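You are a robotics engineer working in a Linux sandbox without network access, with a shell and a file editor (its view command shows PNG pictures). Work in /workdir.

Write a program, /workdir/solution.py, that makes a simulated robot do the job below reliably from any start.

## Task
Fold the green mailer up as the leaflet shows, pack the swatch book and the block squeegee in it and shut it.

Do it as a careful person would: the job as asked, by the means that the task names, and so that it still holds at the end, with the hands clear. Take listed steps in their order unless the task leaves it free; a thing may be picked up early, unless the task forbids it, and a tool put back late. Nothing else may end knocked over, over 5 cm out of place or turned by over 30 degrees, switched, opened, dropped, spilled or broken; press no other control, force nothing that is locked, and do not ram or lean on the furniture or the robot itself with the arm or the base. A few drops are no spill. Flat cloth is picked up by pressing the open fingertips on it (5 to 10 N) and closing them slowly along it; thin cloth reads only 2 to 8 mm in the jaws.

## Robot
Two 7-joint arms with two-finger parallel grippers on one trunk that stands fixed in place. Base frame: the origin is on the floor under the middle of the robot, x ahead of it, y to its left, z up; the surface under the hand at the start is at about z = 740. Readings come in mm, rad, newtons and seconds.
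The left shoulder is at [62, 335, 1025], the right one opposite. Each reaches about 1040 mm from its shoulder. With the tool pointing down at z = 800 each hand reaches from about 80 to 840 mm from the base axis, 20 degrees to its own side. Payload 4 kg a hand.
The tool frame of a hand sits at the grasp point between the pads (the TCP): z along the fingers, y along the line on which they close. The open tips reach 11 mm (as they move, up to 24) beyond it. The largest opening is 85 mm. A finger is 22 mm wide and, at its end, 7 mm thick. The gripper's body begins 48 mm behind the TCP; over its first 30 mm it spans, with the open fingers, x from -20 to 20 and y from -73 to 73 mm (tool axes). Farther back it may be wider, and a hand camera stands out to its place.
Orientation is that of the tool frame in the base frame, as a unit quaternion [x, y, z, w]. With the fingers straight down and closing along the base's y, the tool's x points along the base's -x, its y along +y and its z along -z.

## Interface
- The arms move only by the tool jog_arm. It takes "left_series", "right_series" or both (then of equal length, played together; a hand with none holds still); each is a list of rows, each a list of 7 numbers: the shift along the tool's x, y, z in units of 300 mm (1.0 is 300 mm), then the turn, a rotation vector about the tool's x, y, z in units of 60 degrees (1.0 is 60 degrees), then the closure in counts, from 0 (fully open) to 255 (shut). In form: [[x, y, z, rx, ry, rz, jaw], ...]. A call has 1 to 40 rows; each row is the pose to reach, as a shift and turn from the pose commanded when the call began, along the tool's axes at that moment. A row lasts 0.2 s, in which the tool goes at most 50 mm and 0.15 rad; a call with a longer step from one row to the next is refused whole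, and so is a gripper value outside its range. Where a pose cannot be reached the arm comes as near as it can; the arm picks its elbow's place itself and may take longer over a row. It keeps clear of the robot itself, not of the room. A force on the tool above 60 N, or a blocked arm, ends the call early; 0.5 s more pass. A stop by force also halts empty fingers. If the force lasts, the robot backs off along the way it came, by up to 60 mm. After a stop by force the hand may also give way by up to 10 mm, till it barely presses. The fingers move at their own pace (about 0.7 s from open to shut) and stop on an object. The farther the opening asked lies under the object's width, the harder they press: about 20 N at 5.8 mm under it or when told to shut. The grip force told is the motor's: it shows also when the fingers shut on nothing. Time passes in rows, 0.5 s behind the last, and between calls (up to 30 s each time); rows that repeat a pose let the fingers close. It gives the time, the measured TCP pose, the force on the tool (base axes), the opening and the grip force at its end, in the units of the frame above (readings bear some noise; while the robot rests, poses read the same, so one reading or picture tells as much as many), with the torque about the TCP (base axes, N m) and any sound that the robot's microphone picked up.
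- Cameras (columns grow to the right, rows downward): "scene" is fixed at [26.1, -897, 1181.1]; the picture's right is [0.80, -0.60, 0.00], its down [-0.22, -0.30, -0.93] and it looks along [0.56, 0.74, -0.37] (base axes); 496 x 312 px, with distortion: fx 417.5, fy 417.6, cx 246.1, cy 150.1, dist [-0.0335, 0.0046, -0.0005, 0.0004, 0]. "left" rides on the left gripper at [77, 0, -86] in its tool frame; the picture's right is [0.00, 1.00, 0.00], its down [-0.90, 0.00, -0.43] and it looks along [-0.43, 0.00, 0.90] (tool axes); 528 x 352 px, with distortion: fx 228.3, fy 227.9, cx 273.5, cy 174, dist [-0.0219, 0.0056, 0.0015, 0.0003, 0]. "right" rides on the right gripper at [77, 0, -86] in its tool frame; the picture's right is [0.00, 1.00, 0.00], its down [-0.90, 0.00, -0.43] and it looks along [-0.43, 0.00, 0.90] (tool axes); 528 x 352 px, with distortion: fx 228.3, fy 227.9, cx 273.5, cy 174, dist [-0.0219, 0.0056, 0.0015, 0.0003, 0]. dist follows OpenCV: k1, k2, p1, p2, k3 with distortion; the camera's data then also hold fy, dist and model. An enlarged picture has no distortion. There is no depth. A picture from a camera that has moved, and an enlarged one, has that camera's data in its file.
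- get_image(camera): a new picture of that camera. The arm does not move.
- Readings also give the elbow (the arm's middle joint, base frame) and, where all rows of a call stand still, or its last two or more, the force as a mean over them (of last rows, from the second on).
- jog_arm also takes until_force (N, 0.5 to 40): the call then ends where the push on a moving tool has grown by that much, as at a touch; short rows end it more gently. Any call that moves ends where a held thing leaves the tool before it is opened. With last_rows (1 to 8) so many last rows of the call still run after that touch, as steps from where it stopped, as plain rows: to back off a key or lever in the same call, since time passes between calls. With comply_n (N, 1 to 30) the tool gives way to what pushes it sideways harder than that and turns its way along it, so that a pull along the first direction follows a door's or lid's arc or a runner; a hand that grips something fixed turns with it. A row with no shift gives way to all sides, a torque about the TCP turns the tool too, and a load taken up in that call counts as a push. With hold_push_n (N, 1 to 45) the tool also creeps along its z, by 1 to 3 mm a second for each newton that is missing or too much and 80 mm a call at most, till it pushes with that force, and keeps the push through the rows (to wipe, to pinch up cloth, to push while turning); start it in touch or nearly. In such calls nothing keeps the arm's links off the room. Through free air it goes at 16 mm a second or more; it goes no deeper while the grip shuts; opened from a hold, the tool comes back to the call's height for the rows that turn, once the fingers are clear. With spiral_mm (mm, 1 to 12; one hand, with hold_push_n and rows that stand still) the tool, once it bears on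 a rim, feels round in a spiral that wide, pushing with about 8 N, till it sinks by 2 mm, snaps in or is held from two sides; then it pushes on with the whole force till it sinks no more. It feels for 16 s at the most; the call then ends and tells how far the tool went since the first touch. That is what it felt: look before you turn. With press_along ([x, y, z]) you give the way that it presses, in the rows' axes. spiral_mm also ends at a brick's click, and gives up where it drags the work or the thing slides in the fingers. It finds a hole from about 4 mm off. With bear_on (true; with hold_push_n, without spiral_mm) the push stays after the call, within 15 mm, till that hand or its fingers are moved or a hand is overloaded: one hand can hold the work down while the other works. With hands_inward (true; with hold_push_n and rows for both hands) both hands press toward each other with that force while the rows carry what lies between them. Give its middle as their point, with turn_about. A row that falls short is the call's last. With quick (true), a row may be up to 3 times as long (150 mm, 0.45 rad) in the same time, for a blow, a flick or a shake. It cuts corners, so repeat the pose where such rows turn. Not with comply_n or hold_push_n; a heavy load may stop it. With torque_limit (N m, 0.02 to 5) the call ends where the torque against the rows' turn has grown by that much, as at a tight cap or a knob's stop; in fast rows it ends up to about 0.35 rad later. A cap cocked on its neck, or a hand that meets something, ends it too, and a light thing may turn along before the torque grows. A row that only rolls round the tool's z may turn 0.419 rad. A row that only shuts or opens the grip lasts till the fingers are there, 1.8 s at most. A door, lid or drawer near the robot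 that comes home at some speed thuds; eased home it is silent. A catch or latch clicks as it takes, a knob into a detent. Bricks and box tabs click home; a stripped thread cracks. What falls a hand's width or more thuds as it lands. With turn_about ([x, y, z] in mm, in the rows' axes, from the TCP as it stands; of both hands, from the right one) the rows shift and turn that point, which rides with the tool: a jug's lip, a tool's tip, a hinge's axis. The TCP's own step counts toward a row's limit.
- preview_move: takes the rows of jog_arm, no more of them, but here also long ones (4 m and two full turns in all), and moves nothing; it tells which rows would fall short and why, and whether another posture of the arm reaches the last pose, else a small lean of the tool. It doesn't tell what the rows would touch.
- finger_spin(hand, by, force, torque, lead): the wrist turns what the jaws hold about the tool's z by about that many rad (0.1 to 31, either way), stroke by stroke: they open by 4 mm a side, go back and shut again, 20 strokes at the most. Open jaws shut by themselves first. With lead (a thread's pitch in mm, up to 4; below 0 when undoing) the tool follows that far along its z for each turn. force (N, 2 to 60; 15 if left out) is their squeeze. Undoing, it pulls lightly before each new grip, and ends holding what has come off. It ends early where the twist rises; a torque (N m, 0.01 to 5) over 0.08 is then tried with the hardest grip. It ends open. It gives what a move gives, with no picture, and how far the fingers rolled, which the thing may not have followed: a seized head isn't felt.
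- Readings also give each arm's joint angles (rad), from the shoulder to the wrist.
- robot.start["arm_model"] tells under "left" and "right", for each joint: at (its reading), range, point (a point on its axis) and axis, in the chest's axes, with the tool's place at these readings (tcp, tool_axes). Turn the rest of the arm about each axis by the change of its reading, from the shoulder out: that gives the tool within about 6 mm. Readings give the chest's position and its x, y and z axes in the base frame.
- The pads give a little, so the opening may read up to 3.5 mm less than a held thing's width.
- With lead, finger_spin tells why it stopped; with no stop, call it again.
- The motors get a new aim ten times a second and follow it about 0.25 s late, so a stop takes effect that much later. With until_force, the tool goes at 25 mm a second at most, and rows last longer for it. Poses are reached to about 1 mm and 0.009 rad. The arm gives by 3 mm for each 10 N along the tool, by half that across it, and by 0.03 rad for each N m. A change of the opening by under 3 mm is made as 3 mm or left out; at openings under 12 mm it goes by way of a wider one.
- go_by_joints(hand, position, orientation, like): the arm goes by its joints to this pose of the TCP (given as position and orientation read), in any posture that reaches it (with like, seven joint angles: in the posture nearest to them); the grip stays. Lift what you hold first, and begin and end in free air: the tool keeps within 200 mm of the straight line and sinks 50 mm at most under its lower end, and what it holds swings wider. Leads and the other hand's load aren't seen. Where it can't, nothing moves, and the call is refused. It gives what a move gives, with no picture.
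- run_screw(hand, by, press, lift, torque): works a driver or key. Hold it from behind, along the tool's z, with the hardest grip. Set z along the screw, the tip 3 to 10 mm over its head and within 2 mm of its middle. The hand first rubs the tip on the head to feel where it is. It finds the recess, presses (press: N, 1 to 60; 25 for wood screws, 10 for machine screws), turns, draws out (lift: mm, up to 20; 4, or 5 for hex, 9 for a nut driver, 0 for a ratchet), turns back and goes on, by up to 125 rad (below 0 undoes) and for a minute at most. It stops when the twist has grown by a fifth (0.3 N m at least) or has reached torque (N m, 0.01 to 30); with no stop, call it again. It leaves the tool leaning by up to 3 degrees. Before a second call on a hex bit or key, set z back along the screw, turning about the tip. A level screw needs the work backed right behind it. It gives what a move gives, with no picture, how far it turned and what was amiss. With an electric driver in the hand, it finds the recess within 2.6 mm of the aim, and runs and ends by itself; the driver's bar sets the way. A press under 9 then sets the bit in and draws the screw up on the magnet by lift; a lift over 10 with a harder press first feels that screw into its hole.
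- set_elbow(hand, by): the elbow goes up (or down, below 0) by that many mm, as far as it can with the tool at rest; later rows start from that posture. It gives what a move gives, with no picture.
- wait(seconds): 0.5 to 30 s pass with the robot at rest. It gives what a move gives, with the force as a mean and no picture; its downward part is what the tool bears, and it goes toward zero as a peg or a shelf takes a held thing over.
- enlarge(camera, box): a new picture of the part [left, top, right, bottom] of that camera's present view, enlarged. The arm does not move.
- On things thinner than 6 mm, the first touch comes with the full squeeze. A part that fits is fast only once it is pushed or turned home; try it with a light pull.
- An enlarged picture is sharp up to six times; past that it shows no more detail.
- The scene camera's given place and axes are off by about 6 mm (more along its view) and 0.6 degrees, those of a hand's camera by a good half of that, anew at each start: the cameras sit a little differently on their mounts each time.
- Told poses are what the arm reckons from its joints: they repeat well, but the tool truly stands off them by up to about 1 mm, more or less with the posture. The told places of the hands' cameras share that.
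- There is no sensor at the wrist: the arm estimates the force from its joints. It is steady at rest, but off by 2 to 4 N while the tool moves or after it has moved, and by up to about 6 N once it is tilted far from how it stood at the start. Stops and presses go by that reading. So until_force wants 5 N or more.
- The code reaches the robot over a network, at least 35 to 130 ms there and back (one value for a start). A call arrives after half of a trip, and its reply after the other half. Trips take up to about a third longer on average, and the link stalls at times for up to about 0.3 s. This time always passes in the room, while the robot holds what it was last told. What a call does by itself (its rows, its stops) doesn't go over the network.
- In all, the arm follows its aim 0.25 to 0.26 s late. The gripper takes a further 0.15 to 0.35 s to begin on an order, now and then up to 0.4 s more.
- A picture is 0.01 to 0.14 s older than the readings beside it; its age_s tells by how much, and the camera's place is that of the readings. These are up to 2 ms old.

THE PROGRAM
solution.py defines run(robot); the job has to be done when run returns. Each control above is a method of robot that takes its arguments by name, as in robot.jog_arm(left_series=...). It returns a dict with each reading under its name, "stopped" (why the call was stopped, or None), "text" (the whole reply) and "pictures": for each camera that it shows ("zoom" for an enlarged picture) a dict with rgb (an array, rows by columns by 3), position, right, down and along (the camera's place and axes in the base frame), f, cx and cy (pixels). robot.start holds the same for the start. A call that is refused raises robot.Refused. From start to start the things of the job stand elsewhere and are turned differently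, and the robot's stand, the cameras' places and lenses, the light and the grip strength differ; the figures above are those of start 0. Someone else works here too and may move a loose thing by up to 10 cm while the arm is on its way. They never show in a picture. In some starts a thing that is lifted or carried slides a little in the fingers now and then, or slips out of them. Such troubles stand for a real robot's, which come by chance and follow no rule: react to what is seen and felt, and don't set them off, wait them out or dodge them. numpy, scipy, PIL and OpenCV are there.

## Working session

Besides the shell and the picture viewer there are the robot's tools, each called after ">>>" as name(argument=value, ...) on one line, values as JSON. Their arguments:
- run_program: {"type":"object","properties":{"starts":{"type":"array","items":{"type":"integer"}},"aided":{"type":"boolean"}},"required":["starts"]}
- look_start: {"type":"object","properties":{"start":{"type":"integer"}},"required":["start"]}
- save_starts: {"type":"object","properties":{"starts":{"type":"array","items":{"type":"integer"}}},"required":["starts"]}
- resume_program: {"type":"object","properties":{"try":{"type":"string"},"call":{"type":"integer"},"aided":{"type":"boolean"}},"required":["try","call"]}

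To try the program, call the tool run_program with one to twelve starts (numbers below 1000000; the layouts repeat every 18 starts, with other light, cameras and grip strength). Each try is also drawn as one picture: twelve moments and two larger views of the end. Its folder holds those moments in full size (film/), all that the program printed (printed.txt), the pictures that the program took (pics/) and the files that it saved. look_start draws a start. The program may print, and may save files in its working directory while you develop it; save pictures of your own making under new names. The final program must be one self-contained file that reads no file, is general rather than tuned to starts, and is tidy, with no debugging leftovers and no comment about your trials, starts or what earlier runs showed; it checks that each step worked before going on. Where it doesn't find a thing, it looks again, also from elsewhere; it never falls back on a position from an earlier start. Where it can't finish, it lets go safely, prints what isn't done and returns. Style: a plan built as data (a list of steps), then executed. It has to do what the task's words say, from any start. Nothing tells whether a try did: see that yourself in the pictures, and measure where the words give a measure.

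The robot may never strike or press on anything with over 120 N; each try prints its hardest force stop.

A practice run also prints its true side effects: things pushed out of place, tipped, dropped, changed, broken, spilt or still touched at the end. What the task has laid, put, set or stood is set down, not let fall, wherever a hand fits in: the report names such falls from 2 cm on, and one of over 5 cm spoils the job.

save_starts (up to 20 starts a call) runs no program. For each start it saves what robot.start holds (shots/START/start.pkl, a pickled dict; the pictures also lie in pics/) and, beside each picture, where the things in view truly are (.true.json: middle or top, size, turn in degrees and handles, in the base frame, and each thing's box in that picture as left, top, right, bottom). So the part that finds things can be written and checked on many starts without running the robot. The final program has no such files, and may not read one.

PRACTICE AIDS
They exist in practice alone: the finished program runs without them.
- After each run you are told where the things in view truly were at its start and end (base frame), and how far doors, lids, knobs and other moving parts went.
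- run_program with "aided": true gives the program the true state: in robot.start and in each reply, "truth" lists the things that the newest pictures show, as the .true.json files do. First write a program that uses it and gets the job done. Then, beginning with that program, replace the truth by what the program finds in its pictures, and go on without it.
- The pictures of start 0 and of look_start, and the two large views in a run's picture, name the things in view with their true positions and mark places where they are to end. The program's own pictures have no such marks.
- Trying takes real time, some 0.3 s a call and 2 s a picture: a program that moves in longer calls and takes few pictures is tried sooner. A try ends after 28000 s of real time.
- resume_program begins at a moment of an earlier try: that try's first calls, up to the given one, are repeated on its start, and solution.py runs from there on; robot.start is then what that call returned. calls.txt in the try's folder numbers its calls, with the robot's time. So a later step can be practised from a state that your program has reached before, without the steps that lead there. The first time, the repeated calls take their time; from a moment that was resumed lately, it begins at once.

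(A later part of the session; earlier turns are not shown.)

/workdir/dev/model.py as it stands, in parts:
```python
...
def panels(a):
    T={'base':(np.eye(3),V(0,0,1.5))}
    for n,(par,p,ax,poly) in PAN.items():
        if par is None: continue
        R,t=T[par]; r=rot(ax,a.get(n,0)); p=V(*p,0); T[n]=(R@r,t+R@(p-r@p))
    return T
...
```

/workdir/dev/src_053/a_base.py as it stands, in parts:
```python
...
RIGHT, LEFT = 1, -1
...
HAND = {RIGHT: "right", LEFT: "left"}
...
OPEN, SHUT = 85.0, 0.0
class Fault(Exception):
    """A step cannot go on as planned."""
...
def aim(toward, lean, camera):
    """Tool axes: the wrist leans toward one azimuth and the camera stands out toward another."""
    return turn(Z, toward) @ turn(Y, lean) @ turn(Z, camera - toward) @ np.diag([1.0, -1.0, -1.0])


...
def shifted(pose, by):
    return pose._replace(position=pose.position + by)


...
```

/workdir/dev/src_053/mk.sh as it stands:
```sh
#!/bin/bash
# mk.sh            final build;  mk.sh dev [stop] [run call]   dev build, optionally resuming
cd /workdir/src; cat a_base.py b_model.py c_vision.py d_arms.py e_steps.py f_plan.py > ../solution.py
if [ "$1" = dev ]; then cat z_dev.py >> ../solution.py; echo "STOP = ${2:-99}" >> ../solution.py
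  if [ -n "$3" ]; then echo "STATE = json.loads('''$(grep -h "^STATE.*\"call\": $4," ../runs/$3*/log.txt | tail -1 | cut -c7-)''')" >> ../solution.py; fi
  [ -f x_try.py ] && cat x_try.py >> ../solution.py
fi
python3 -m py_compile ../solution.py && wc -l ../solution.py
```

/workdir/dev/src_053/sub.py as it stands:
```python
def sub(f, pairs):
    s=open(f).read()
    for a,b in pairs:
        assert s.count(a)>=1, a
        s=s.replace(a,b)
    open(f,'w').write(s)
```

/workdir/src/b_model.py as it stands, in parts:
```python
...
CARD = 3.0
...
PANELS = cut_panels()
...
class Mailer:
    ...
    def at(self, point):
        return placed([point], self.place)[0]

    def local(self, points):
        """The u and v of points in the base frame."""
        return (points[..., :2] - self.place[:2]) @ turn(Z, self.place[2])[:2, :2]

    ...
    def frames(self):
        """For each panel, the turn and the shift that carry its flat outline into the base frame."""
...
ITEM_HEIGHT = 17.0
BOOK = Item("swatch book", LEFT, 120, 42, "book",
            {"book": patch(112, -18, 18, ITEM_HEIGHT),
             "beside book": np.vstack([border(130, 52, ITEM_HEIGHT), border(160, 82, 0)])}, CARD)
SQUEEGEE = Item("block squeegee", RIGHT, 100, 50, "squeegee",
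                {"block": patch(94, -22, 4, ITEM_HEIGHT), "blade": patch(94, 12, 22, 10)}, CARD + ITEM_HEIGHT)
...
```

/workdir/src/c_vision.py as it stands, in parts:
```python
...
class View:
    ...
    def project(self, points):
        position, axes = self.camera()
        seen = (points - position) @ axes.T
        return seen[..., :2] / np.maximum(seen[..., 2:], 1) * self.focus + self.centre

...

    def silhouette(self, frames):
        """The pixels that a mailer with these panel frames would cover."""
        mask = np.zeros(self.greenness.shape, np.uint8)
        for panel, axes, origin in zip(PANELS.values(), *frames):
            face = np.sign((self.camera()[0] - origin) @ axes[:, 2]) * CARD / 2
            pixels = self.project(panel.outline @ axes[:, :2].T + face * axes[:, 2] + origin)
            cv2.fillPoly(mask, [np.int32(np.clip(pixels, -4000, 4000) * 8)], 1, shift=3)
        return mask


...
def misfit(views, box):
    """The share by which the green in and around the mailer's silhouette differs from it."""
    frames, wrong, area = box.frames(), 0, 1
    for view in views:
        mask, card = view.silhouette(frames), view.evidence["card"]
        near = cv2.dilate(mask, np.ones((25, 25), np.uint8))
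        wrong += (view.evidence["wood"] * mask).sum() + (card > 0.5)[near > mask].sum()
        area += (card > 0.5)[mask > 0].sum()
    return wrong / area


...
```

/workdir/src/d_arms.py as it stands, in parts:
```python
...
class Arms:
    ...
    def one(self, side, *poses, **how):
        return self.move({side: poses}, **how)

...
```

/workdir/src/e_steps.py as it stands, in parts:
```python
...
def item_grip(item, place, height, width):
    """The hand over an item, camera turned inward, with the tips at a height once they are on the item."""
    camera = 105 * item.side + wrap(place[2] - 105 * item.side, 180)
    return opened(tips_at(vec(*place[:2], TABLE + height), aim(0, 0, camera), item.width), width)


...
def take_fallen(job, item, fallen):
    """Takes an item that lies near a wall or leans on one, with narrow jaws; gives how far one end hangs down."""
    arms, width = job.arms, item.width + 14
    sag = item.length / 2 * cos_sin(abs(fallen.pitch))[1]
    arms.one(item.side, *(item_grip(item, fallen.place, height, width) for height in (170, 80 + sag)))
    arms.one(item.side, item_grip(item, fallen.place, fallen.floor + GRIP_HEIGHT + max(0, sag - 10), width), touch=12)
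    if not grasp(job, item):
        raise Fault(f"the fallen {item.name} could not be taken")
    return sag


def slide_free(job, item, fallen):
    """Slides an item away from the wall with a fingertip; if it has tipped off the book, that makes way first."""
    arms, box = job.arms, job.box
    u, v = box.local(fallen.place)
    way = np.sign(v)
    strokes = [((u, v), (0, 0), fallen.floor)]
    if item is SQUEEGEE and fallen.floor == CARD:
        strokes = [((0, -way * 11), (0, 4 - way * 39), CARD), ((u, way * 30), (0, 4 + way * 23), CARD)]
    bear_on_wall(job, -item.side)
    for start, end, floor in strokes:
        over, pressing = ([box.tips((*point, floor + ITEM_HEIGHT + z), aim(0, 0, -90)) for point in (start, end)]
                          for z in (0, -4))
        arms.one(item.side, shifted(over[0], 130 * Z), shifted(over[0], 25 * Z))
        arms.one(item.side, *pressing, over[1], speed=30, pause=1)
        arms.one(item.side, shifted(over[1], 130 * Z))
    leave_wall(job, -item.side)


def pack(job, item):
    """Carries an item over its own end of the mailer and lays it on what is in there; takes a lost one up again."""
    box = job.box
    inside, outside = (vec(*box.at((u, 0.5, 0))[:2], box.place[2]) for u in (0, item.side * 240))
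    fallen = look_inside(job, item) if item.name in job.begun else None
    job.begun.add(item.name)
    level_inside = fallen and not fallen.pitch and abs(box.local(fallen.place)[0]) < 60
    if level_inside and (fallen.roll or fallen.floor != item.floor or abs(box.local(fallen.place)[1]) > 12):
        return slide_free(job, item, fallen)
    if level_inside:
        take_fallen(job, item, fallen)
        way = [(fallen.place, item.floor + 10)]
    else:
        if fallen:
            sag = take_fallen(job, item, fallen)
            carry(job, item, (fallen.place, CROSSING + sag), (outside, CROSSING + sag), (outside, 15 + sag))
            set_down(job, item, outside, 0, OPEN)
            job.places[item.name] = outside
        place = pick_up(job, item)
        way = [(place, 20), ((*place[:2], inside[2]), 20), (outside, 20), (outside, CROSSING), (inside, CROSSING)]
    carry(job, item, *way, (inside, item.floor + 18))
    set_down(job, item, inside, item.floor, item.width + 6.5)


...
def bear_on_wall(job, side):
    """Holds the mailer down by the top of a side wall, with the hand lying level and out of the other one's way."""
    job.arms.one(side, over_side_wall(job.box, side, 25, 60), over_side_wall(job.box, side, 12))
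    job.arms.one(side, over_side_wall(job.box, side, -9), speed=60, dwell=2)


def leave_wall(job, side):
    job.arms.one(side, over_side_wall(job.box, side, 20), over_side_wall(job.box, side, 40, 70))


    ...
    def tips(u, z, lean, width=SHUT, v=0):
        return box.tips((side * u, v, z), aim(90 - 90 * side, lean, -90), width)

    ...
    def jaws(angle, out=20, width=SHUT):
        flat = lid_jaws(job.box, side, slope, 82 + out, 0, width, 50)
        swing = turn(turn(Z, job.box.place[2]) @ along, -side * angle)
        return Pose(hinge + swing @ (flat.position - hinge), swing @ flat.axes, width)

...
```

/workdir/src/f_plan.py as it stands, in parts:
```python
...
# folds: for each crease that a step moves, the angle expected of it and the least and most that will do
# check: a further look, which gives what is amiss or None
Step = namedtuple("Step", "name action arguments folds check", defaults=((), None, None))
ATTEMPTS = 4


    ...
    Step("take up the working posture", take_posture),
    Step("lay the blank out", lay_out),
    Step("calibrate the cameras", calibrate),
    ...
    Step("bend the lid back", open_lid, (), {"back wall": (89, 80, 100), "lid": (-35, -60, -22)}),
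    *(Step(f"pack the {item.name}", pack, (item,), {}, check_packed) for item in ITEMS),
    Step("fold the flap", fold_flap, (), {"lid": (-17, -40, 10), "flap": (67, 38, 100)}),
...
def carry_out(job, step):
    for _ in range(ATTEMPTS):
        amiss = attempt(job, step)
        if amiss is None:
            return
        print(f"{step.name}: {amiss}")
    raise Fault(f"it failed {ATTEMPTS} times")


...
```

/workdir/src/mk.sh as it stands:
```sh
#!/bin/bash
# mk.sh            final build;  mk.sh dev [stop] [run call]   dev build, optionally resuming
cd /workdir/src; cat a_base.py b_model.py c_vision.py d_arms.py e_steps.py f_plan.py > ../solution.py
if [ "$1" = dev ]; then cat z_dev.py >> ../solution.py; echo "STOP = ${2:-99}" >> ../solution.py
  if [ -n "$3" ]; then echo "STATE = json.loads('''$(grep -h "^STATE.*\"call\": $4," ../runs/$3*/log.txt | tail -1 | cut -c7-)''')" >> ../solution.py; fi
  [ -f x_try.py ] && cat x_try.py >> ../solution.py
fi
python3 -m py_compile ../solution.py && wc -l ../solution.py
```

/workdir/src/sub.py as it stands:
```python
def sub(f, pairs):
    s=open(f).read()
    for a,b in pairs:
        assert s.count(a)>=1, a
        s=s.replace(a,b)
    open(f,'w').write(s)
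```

>>> resume_program(try="053_start8", call=212, aided=true)

```text
start 8: the program ran to its end; ended at 610 s after 217 calls; force stops 0; side effects: none; picture: runs/059_start8/film.png
truly, at the start (base frame, mm): green mailer middle [342.0, -21.0, 741.0], turned -90.0 degrees; swatch book middle [384.0, 346.0, 749.0], turned 43.0 degrees; green mailer inside top [346.0, -21.0, 743.0], turned -90.0 degrees; block squeegee middle [552.0, -261.0, 748.0], turned 166.0 degrees; green mailer left lid wing middle [515.0, 83.0, 741.0], turned to 0.0 degrees (shut 90.0, open 0.0); green mailer left back ear middle [427.0, 94.0, 741.0], turned to 0.0 degrees (shut 90.0, open 0.0); green mailer right lid wing middle [515.0, -125.0, 741.0], turned to 0.0 degrees (shut 90.0, open 0.0); green mailer right back ear middle [427.0, -136.0, 741.0], turned to 0.0 degrees (shut 90.0, open 0.0); green mailer left inner wall middle [341.0, 170.0, 741.0], turned to 0.0 degrees (shut 90.0, open 0.0); green mailer right inner wall middle [342.0, -212.0, 741.0], turned to 0.0 degrees (shut 90.0, open 0.0); green mailer left wall top middle [341.0, 137.0, 741.0], turned to 0.0 degrees (shut 90.0, open 0.0); green mailer right wall top middle [342.0, -179.0, 741.0], turned to 0.0 degrees (shut 90.0, open 0.0); green mailer right outer wall middle [342.0, -145.0, 741.0], turned to -0.0 degrees (shut 90.0, open 0.0); green mailer left outer wall middle [341.0, 103.0, 741.0], turned to -0.0 degrees (shut 90.0, open 0.0); green mailer lid middle [514.0, -21.0, 741.0], turned to -0.0 degrees (shut 90.0, open 0.0); green mailer back wall middle [429.0, -21.0, 741.0], turned to -0.0 degrees (shut 90.0, open 0.0)
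truly, at the end (base frame, mm): green mailer middle [471.0, 0.0, 741.0], turned -89.0 degrees; swatch book middle [470.0, 287.0, 749.0], turned 90.0 degrees; block squeegee middle [469.0, -290.0, 748.0], turned 90.0 degrees; green mailer left lid wing middle [560.0, 106.0, 847.0], turned to -0.3 degrees (shut 90.0, open 0.0); green mailer right lid wing middle [563.0, -103.0, 847.0], turned to 0.1 degrees (shut 90.0, open 0.0); green mailer right wall top middle [472.0, -90.0, 802.0], turned to 92.9 degrees (shut 90.0, open 0.0); green mailer left wall top middle [469.0, 91.0, 802.0], turned to 93.1 degrees (shut 90.0, open 0.0); green mailer right outer wall middle [472.0, -93.0, 772.0], turned to 89.6 degrees (shut 90.0, open 0.0); green mailer left outer wall middle [469.0, 94.0, 772.0], turned to 89.6 degrees (shut 90.0, open 0.0); green mailer left inner wall middle [469.0, 87.0, 772.0], turned to 86.2 degrees (shut 90.0, open 0.0); green mailer lid middle [561.0, 2.0, 847.0], turned to -36.1 degrees (shut 90.0, open 0.0); green mailer front wall middle [414.0, -1.0, 772.0], turned to 89.2 degrees (shut 90.0, open 0.0); green mailer back wall middle [528.0, 1.0, 772.0], turned to 89.4 degrees (shut 90.0, open 0.0); green mailer tuck flap middle [608.0, 2.0, 913.0], turned to 3.2 degrees (shut 90.0, open 0.0); leaflet middle [823.0, 108.0, 873.0], turned -91.0 degrees; ball of twine middle [845.0, 470.0, 775.0], turned -90.0 degrees
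truly, parts that move: green mailer left lid wing turns from 90 (shut) to 0 (open) degrees: 0 at the start, -0.3 to 0 on the way, -0.3 at the end; green mailer left back ear turns from 90 (shut) to 0 (open) degrees: 0 at the start, 0 to 89.5 on the way, 89.5 at the end; green mailer right lid wing turns from 90 (shut) to 0 (open) degrees: 0 at the start, 0 to 0.1 on the way, 0.1 at the end; green mailer right back ear turns from 90 (shut) to 0 (open) degrees: 0 at the start, 0 to 89.5 on the way, 89.5 at the end; green mailer left inner wall turns from 90 (shut) to 0 (open) degrees: 0 at the start, 0 to 86.2 on the way, 86.2 at the end; green mailer right inner wall turns from 90 (shut) to 0 (open) degrees: 0 at the start, 0 to 86.5 on the way, 86.5 at the end; green mailer left wall top turns from 90 (shut) to 0 (open) degrees: 0 at the start, 0 to 93.1 on the way, 93.1 at the end; green mailer right wall top turns from 90 (shut) to 0 (open) degrees: 0 at the start, 0 to 92.9 on the way, 92.9 at the end
block  w49.9 f23.2: [0,1,16]t0w50 [0,-1,15]t0w50 [0,0,15]t0w50 [0,-1,16]t0w50 [0,-1,15]t0w50 [0,-1,15]t0w50
block  w49.9 f22.9: [1,0,15]t0w50 [1,-1,16]t0w50 [1,-1,15]t0w50 [1,-1,16]t0w50 [0,-1,16]t0w50 [1,0,15]t0w50
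block  w49.9 f23.6: [0,0,16]t0w50 [0,-1,16]t0w50 [0,0,15]t0w50 [0,0,16]t0w50 [0,0,16]t0w50 [0,-1,16]t0w50
block  w49.9 f23.5: [0,0,16]t0w50 [0,-1,16]t0w50 [0,-1,16]t0w50 [0,0,17]t0w50 [0,0,15]t0w50 [0,-1,15]t0w50
block  w49.9 f23.7: [0,0,15]t0w50 [1,0,16]t0w50 [0,-1,16]t0w50 [0,0,16]t0w50 [0,0,16]t0w50 [1,0,16]t0w50
block  w49.9 f23.4: [1,0,15]t0w50 [0,0,16]t0w50 [0,0,15]t0w50 [-1,-23,77]t0w33 SLIP
block  w49.9 f23.1: [0,-1,16]t0w50 [0,0,16]t0w50 [0,0,16]t0w50 [1,0,16]t0w50 [0,0,16]t0w50 [0,-1,16]t0w50
swatch w42.1 f23.0: [1,0,16]t0w42 [1,0,16]t0w42 [1,0,16]t0w42 [1,1,17]t0w42 [1,0,17]t0w42 [1,0,17]t0w42
swatch w42.1 f24.0: [3,0,17]t0w42 [2,0,17]t0w42 [3,0,17]t0w42 [3,0,17]t0w42 [3,0,17]t0w42 [3,0,17]t0w42
swatch w42.1 f23.4: [3,0,17]t0w42 [3,0,16]t0w42 [3,0,16]t0w42 [4,0,17]t0w42 [3,0,16]t0w42 [3,0,17]t0w42
swatch w42.1 f23.4: [4,0,17]t0w42 [4,0,17]t0w42 [4,0,17]t0w42 [4,-1,17]t0w42 [4,0,17]t0w42 [3,0,17]t0w42
DONE
```

```bash
cd /workdir/src; python3 - <<'E'
from sub import sub
sub('c_vision.py', [
('''    def silhouette(self, frames):
        """The pixels that a mailer with these panel frames would cover."""
        mask = np.zeros(self.greenness.shape, np.uint8)
        for panel, axes, origin in zip(PANELS.values(), *frames):
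''', '''    def silhouette(self, frames, names=PANELS):
        """The pixels that a mailer with these panel frames would cover, or some of its panels."""
        mask = np.zeros(self.greenness.shape, np.uint8)
        for name, panel, axes, origin in zip(PANELS, PANELS.values(), *frames):
            if name not in names:
                continue
'''),
('''        for view in views:
            mask = np.zeros(view.greenness.shape, np.uint8)
            cv2.fillConvexPoly(mask, cv2.convexHull(np.int32(view.project(sighting.corners))), 1)
            total += (view.evidence[item.colour] * mask).sum()
        return total * (0.95 if sighting.pitch or sighting.roll else 1)

''', '''        for view, votes in zip(views, ballots):
            mask = np.zeros(votes.shape, np.uint8)
            cv2.fillConvexPoly(mask, cv2.convexHull(np.int32(view.project(sighting.corners))), 1)
            total += (votes * mask).sum()
        return total * (0.95 if sighting.pitch or sighting.roll else 1)

    # The side wall may hide a part of the item, so its pixels never count against a sighting.
    wall = [f"{HAND[item.side]} {name}" for name in ("outer wall", "wall top", "inner wall")]
    ballots = [np.maximum(view.evidence[item.colour], view.silhouette(box.frames(), wall) - 1.0) for view in views]
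'''),
])
sub('e_steps.py', [("max(0, sag - 10)", "max(0, sag - 18)")])
sub('f_plan.py', [
('''# check: a further look, which gives what is amiss or None
Step = namedtuple("Step", "name action arguments folds check", defaults=((), None, None))
ATTEMPTS = 4
''', '''# check: a further look, which gives what is amiss or None
Step = namedtuple("Step", "name action arguments folds check attempts", defaults=((), None, None, 4))
'''),
('Step("lay the blank out", lay_out)', 'Step("lay the blank out", lay_out, attempts=8)'),
('{}, check_packed)', '{}, check_packed, attempts=10)'),
('range(ATTEMPTS)', 'range(step.attempts)'), ('{ATTEMPTS}', '{step.attempts}'),
])
E
cat > x_try.py <<'E'
DROPS = {BOOK.name: [(12, -24)], SQUEEGEE.name: [(150, 0), (20, -24)]}
_carry = carry
def carry(job, item, *stops):
    if len(stops) in (2, 6) and DROPS[item.name]:
        u, v = DROPS[item.name][0]; print('drop', item.name, u, v, file=STEPS)
        _carry(job, item, *(stops[:4] if len(stops) == 6 else [(stops[0][0], 78)]))
        g = lambda u, w: item_grip(item, (*job.box.at((item.side * u, v, 0))[:2], job.box.place[2]), 81, w)
        job.arms.one(item.side, g(u, SHUT), *([g(u - 55, item.width + 10)] if u > 60 else []), speed=150)
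        job.arms.jaws(item.side, item.width + 10); DROPS[item.name].pop(0)
        raise Fault('emulated slip')
    _carry(job, item, *stops)
E
./mk.sh dev 15 053_start8 212
```

```text
1424 ../solution.py
```

>>> resume_program(try="053_start8", call=212, aided=true)

```text
start 8: the program ran to its end; ended at 883 s after 261 calls; force stops 0; side effects: swatch fan was dropped, not set down; block squeegee was dropped, not set down; swatch book was let fall 7 cm into its place; block squeegee was let fall 5 cm into its place; picture: runs/060_start8/film.png
truly, at the start (base frame, mm): green mailer middle [342.0, -21.0, 741.0], turned -90.0 degrees; swatch book middle [384.0, 346.0, 749.0], turned 43.0 degrees; green mailer inside top [346.0, -21.0, 743.0], turned -90.0 degrees; block squeegee middle [552.0, -261.0, 748.0], turned 166.0 degrees; green mailer left lid wing middle [515.0, 83.0, 741.0], turned to 0.0 degrees (shut 90.0, open 0.0); green mailer left back ear middle [427.0, 94.0, 741.0], turned to 0.0 degrees (shut 90.0, open 0.0); green mailer right lid wing middle [515.0, -125.0, 741.0], turned to 0.0 degrees (shut 90.0, open 0.0); green mailer right back ear middle [427.0, -136.0, 741.0], turned to 0.0 degrees (shut 90.0, open 0.0); green mailer left inner wall middle [341.0, 170.0, 741.0], turned to 0.0 degrees (shut 90.0, open 0.0); green mailer right inner wall middle [342.0, -212.0, 741.0], turned to 0.0 degrees (shut 90.0, open 0.0); green mailer left wall top middle [341.0, 137.0, 741.0], turned to 0.0 degrees (shut 90.0, open 0.0); green mailer right wall top middle [342.0, -179.0, 741.0], turned to 0.0 degrees (shut 90.0, open 0.0); green mailer right outer wall middle [342.0, -145.0, 741.0], turned to -0.0 degrees (shut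 90.0, open 0.0); green mailer left outer wall middle [341.0, 103.0, 741.0], turned to -0.0 degrees (shut 90.0, open 0.0); green mailer lid middle [514.0, -21.0, 741.0], turned to -0.0 degrees (shut 90.0, open 0.0); green mailer back wall middle [429.0, -21.0, 741.0], turned to -0.0 degrees (shut 90.0, open 0.0)
truly, at the end (base frame, mm): green mailer middle [467.0, 0.0, 741.0], turned -90.0 degrees; swatch book middle [469.0, 0.0, 752.0], turned 91.0 degrees; green mailer inside top [471.0, 0.0, 743.0], turned -90.0 degrees; block squeegee middle [428.0, -21.0, 766.0], turned 90.0 degrees; green mailer right lid wing middle [556.0, -104.0, 847.0], turned to 0.1 degrees (shut 90.0, open 0.0); green mailer left lid wing middle [557.0, 105.0, 847.0], turned to -0.3 degrees (shut 90.0, open 0.0); green mailer left wall top middle [467.0, 91.0, 802.0], turned to 93.1 degrees (shut 90.0, open 0.0); green mailer right wall top middle [466.0, -90.0, 802.0], turned to 92.8 degrees (shut 90.0, open 0.0); green mailer left outer wall middle [467.0, 94.0, 772.0], turned to 89.5 degrees (shut 90.0, open 0.0); green mailer right outer wall middle [466.0, -93.0, 772.0], turned to 89.5 degrees (shut 90.0, open 0.0); green mailer left back ear middle [499.0, 90.0, 771.0], turned to 89.5 degrees (shut 90.0, open 0.0); green mailer right back ear middle [498.0, -90.0, 771.0], turned to 89.5 degrees (shut 90.0, open 0.0); green mailer left inner wall middle [467.0, 87.0, 772.0], turned to 86.2 degrees (shut 90.0, open 0.0); green mailer right inner wall middle [466.0, -86.0, 772.0], turned to 86.5 degrees (shut 90.0, open 0.0); green mailer left front ear middle [435.0, 91.0, 771.0], turned to 89.5 degrees (shut 90.0, open 0.0); green mailer lid middle [556.0, 0.0, 847.0], turned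 to -35.8 degrees (shut 90.0, open 0.0)
truly, parts that move: green mailer left lid wing turns from 90 (shut) to 0 (open) degrees: 0 at the start, -0.3 to 0 on the way, -0.3 at the end; green mailer left back ear turns from 90 (shut) to 0 (open) degrees: 0 at the start, 0 to 89.5 on the way, 89.5 at the end; green mailer right lid wing turns from 90 (shut) to 0 (open) degrees: 0 at the start, 0 to 0.1 on the way, 0.1 at the end; green mailer right back ear turns from 90 (shut) to 0 (open) degrees: 0 at the start, 0 to 90 on the way, 89.5 at the end; green mailer left inner wall turns from 90 (shut) to 0 (open) degrees: 0 at the start, 0 to 86.2 on the way, 86.2 at the end; green mailer right inner wall turns from 90 (shut) to 0 (open) degrees: 0 at the start, 0 to 86.5 on the way, 86.5 at the end; green mailer left wall top turns from 90 (shut) to 0 (open) degrees: 0 at the start, 0 to 93.1 on the way, 93.1 at the end; green mailer right wall top turns from 90 (shut) to 0 (open) degrees: 0 at the start, 0 to 92.9 on the way, 92.8 at the end
pack the swatch book: emulated slip
pack the block squeegee: the load slipped out of the fingers
pack the block squeegee: emulated slip
pack the block squeegee: emulated slip
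pack the block squeegee: the block squeegee is not to be seen
pack the block squeegee: the block squeegee is not to be seen
pack the block squeegee: the block squeegee is not to be seen
pack the block squeegee: the block squeegee is not to be seen
pack the block squeegee: the block squeegee is not to be seen
pack the block squeegee: the block squeegee is not to be seen
pack the block squeegee: the block squeegee is not to be seen
Gave up: it failed 10 times. at pack the block squeegee
```

```bash
cd /workdir/runs; cut -c1-200 $(ls -d 060*)/steps.txt
```

```text
drop swatch book 12 -24
[225] 423s 11 pack F4 [471.2   0.9 -88.9] e[0.2 0.9 0.1] n302 m[0.039]  !! emulated slip
     seen uv[-13.8 -24.2] z12 fl3 p0 r0 yaw1 sh0.62 true uv[-13.5 -24.9] z12 yaw-0 tilt0
     seen uv[ 0.  -0.1] z12 fl3 p0 r0 yaw1 sh0.63 true uv[ 0.9 -1. ] z12 yaw-0 tilt0
[247] 462s 11 pack F19 [470.9   0.9 -88.9] e[-0.1  0.9  0.1] n296 m[0.038]  
drop block squeegee 150 0
    41 carry stopped in row 19 (right hand): the held thing left the tool; the commanded
[258] 482s 12 pack F5 [471.    0.9 -89. ] e[0.  0.9 0. ] n295 m[0.038]  !! the load slipped out of the fingers
     seen None true uv[315.6  38.3] z8 yaw4 tilt0
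drop block squeegee 150 0
[279] 524s 12 pack F4 [471.1   0.8 -89. ] e[0.1 0.8 0. ] n274 m[0.04]  !! emulated slip
     seen uv[152.5   1.6] z12 fl3 p0 r0 yaw1 sh0.97 true uv[152.8   1.1] z8 yaw-0 tilt0
    78 set_down stopped in row 1 (right hand): the force on the tool changed by as much as 
drop block squeegee 20 -24
[305] 580s 12 pack F5 [466.8   0.9 -90.1] e[-0.2  0.9 -0.1] n293 m[0.035]  !! emulated slip
     seen None true uv[ 21.9 -38.8] z26 yaw0 tilt113
[329] 623s 12 pack F5 [466.9   1.  -90. ] e[-0.1  1.  -0. ] n278 m[0.037]  !! the block squeegee is not to be seen
     seen None true uv[ 22.  -38.9] z26 yaw0 tilt113
[353] 664s 12 pack F4 [466.8   1.1 -89.9] e[-0.2  1.1  0.1] n292 m[0.037]  !! the block squeegee is not to be seen
     seen None true uv[ 22.1 -38.8] z26 yaw-0 tilt113
[377] 706s 12 pack F4 [466.4   1.2 -90. ] e[-0.6  1.2 -0. ] n293 m[0.036]  !! the block squeegee is not to be seen
     seen None true uv[ 22.2 -38.4] z26 yaw0 tilt113
[401] 750s 12 pack F4 [466.6   1.  -90. ] e[-0.4  1.  -0. ] n279 m[0.038]  !! the block squeegee is not to be seen
     seen None true uv[ 22.  -38.6] z26 yaw0 tilt113
[425] 795s 12 pack F4 [466.8   0.9 -90. ] e[-0.2  0.9 -0. ] n286 m[0.036]  !! the block squeegee is not to be seen
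     seen None true uv[ 21.9 -38.8] z26 yaw0 tilt113
[449] 839s 12 pack F5 [466.8   1.3 -90. ] e[-0.2  1.3  0. ] n286 m[0.038]  !! the block squeegee is not to be seen
     seen None true uv[ 22.3 -38.8] z26 yaw-0 tilt113
[473] 883s 12 pack F5 [466.8   1.3 -90. ] e[-0.2  1.3  0. ] n281 m[0.038]  !! the block squeegee is not to be seen
```

```bash
cd /workdir/src; python3 - <<'E'
from sub import sub
s=open('e_steps.py').read()
a=s.index('def slide_free'); b=s.index('def pack(')
s=s[:a]+'''def slide_inside(job, side, start, end, floor):
    """Presses the shut fingertips on what lies at one (u, v) in the mailer and slides it to another."""
    first, last = (job.box.tips((*point, floor + ITEM_HEIGHT - 4), aim(0, 0, -90)) for point in (start, end))
    bear_on_wall(job, -side)
    job.arms.one(side, shifted(first, 140 * Z), shifted(first, 50 * Z))
    if not job.arms.one(side, shifted(first, 6 * Z), touch=15):
        job.arms.one(side, first, last, speed=30, pause=2)
    job.arms.one(side, shifted(job.arms.pose[side], 140 * Z))
    leave_wall(job, -side)


def slide_free(job, item, fallen):
    """Slides an item away from the wall; for a squeegee that has tipped off the book, the book makes way."""
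    u, v = job.box.local(fallen.place)
    way = np.sign(v)
    if fallen.roll:
        slide_inside(job, item.side, (0, -way * 11), (0, 4 - way * 39), CARD)
    else:
        goal = (0, 0) if fallen.floor == item.floor else (0, 4 + way * 23)
        slide_inside(job, item.side, (u, v), goal, fallen.floor)


'''+s[b:]
open('e_steps.py','w').write(s)
E
cat > x_try.py <<'E'
WAY = -1
_sd = set_down
def set_down(job, item, *a):
    global WAY
    _sd(job, item, *a)
    if item is SQUEEGEE and WAY:
        first, last = (job.box.tips((*p, 34), aim(0, 0, -90)) for p in ((0, 8), (24, 8 + WAY * 29)))
        bear_on_wall(job, LEFT)
        job.arms.one(RIGHT, shifted(first, 100 * Z), shifted(first, 20 * Z)); job.arms.one(RIGHT, first, last, shifted(last, 100 * Z), speed=40)
        leave_wall(job, LEFT); WAY = 0
        raise Fault('emulated slip')
E
./mk.sh dev 15 053_start8 228
```

```text
1428 ../solution.py
```

>>> resume_program(try="053_start8", call=228, aided=true)

```text
start 8: the program ran to its end; ended at 795 s after 155 calls; force stops 0; side effects: none; picture: runs/061_start8/film.png
truly, at the start (base frame, mm): green mailer middle [342.0, -21.0, 741.0], turned -90.0 degrees; swatch book middle [384.0, 346.0, 749.0], turned 43.0 degrees; green mailer inside top [346.0, -21.0, 743.0], turned -90.0 degrees; block squeegee middle [552.0, -261.0, 748.0], turned 166.0 degrees; green mailer left lid wing middle [515.0, 83.0, 741.0], turned to 0.0 degrees (shut 90.0, open 0.0); green mailer left back ear middle [427.0, 94.0, 741.0], turned to 0.0 degrees (shut 90.0, open 0.0); green mailer right lid wing middle [515.0, -125.0, 741.0], turned to 0.0 degrees (shut 90.0, open 0.0); green mailer right back ear middle [427.0, -136.0, 741.0], turned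 to 0.0 degrees (shut 90.0, open 0.0); green mailer left inner wall middle [341.0, 170.0, 741.0], turned to 0.0 degrees (shut 90.0, open 0.0); green mailer right inner wall middle [342.0, -212.0, 741.0], turned to 0.0 degrees (shut 90.0, open 0.0); green mailer left wall top middle [341.0, 137.0, 741.0], turned to 0.0 degrees (shut 90.0, open 0.0); green mailer right wall top middle [342.0, -179.0, 741.0], turned to 0.0 degrees (shut 90.0, open 0.0); green mailer right outer wall middle [342.0, -145.0, 741.0], turned to -0.0 degrees (shut 90.0, open 0.0); green mailer left outer wall middle [341.0, 103.0, 741.0], turned to -0.0 degrees (shut 90.0, open 0.0); green mailer lid middle [514.0, -21.0, 741.0], turned to -0.0 degrees (shut 90.0, open 0.0); green mailer back wall middle [429.0, -21.0, 741.0], turned to -0.0 degrees (shut 90.0, open 0.0)
truly, at the end (base frame, mm): green mailer right wall top middle [476.0, -93.0, 802.0], turned to 93.2 degrees (shut 90.0, open 0.0); green mailer left wall top middle [470.0, 88.0, 802.0], turned to 92.2 degrees (shut 90.0, open 0.0); green mailer right outer wall middle [476.0, -96.0, 772.0], turned to 89.6 degrees (shut 90.0, open 0.0); green mailer right lid wing middle [476.0, -85.0, 778.0], turned to 89.1 degrees (shut 90.0, open 0.0); green mailer left outer wall middle [470.0, 91.0, 772.0], turned to 89.6 degrees (shut 90.0, open 0.0); green mailer right inner wall middle [475.0, -89.0, 772.0], turned to 86.1 degrees (shut 90.0, open 0.0); green mailer left lid wing middle [471.0, 79.0, 778.0], turned to 91.3 degrees (shut 90.0, open 0.0); green mailer left inner wall middle [470.0, 84.0, 772.0], turned to 87.1 degrees (shut 90.0, open 0.0); green mailer lid middle [474.0, -2.0, 800.0], turned to 91.4 degrees (shut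 90.0, open 0.0); green mailer front wall middle [416.0, -4.0, 772.0], turned to 89.4 degrees (shut 90.0, open 0.0); green mailer back wall middle [529.0, -1.0, 772.0], turned to 91.0 degrees (shut 90.0, open 0.0); leaflet middle [823.0, 108.0, 873.0], turned -91.0 degrees
truly, parts that move: green mailer left lid wing turns from 90 (shut) to 0 (open) degrees: 0 at the start, -0.3 to 172 on the way, 91.3 at the end; green mailer left back ear turns from 90 (shut) to 0 (open) degrees: 0 at the start, 0 to 89.6 on the way, 89.5 at the end; green mailer right lid wing turns from 90 (shut) to 0 (open) degrees: 0 at the start, -0.5 to 172 on the way, 89.1 at the end; green mailer right back ear turns from 90 (shut) to 0 (open) degrees: 0 at the start, 0 to 89.5 on the way, 89.5 at the end; green mailer left inner wall turns from 90 (shut) to 0 (open) degrees: 0 at the start, 0 to 87.1 on the way, 87.1 at the end; green mailer right inner wall turns from 90 (shut) to 0 (open) degrees: 0 at the start, 0 to 86.8 on the way, 86.1 at the end; green mailer left wall top turns from 90 (shut) to 0 (open) degrees: 0 at the start, 0 to 93.1 on the way, 92.2 at the end; green mailer right wall top turns from 90 (shut) to 0 (open) degrees: 0 at the start, 0 to 94.2 on the way, 93.2 at the end
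pack the block squeegee: emulated slip
pack the block squeegee: the block squeegee lies askew in the mailer
pack the block squeegee: the block squeegee lies askew in the mailer
DONE
```

```bash
cd /workdir/runs; cut -c1-200 $(ls -d 061*)/steps.txt
```

```text
[249] 474s 12 pack F19 [470.3   1.2 -89.1] e[ 0.3  0.2 -0.1] n306 m[0.053]  !! emulated slip
     seen uv[ 23.4 -34. ] z12 fl3 p0 r0 yaw0 sh0.44 true uv[ 23.6 -35.7] z19 yaw0 tilt40
    31 slide_inside stopped in row 2 (right hand): the force on the tool changed by as much as 
     seen uv[ 23.9 -34. ] z12 fl3 p0 r0 yaw0 sh0.64 true uv[ 24. -33.] z16 yaw0 tilt29
[271] 533s 12 pack F18 [470.6   1.5 -89. ] e[ 0.6  0.5 -0. ] n298 m[0.05]  !! the block squeegee lies askew in the mailer
     seen uv[ 23.9 -34. ] z12 fl3 p0 r0 yaw0 sh0.65 true uv[ 24. -33.] z16 yaw0 tilt29
    53 slide_inside stopped in row 2 (right hand): the force on the tool changed by as much as 
     seen uv[ 23.8 -33.9] z12 fl3 p0 r0 yaw0 sh0.64 true uv[ 23.8 -32.7] z16 yaw0 tilt29
[293] 593s 12 pack F17 [470.3   1.4 -89. ] e[ 0.3  0.4 -0. ] n290 m[0.051]  !! the block squeegee lies askew in the mailer
     seen uv[ 23.8 -33.9] z12 fl3 p0 r0 yaw1 sh0.66 true uv[ 23.8 -32.7] z16 yaw0 tilt29
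     seen uv[ -0.7 -14.8] z12 fl3 p0 r0 yaw1 sh0.97 true uv[ -0.8 -14.3] z11 yaw-0 tilt0
[316] 653s 12 pack F19 [470.4   1.4 -89. ] e[0.4 0.4 0. ] n296 m[0.05]  
[328] 685s 13 fold_flap F7 [472.4  -0.1 -88.8] e[ 0.4 -0.1  0.2] n278 m[0.057]  l=-12/-17 f=62/66 
[367] 760s 14 fold_wings F6 [473.7  -2.  -88.5] e[-0.3  1.   0.5] n310 m[0.057]  l=-13/-18 rw=79/86 lw=90/91 
[383] 795s 15 shut_lid F20 [472.7  -2.  -88.1] e[-0.3  0.  -0.1] n458 m[0.011]  l=90/91 f=88/88 
```

```bash
cd /workdir/src; python3 - <<'E'
from sub import sub
s=open('e_steps.py').read()
a=s.index('def slide_inside'); b=s.index('def pack(')
s=s[:a]+'''def slide_free(job, item, fallen):
    """Slides an item off the walls with shut fingertips: to the middle, or beside the book if it fell off that."""
    arms, side, start = job.arms, item.side, np.clip(job.box.local(fallen.place), -32, 32)
    goal = (0, 0) if fallen.floor == item.floor else (0, 4 + 23 * np.sign(start[1]))
    first, last = (job.box.tips((*point, fallen.floor + ITEM_HEIGHT - 4), aim(0, 0, -90)) for point in (start, goal))
    bear_on_wall(job, -side)
    arms.one(side, shifted(first, 140 * Z), shifted(first, 50 * Z))
    arms.one(side, first, touch=25)
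    arms.one(side, last, speed=30, dwell=2)
    arms.one(side, shifted(last, 140 * Z))
    leave_wall(job, -side)


'''+s[b:]
open('e_steps.py','w').write(s)
E
rm x_try.py; ./mk.sh dev
```

```text
1407 ../solution.py
```

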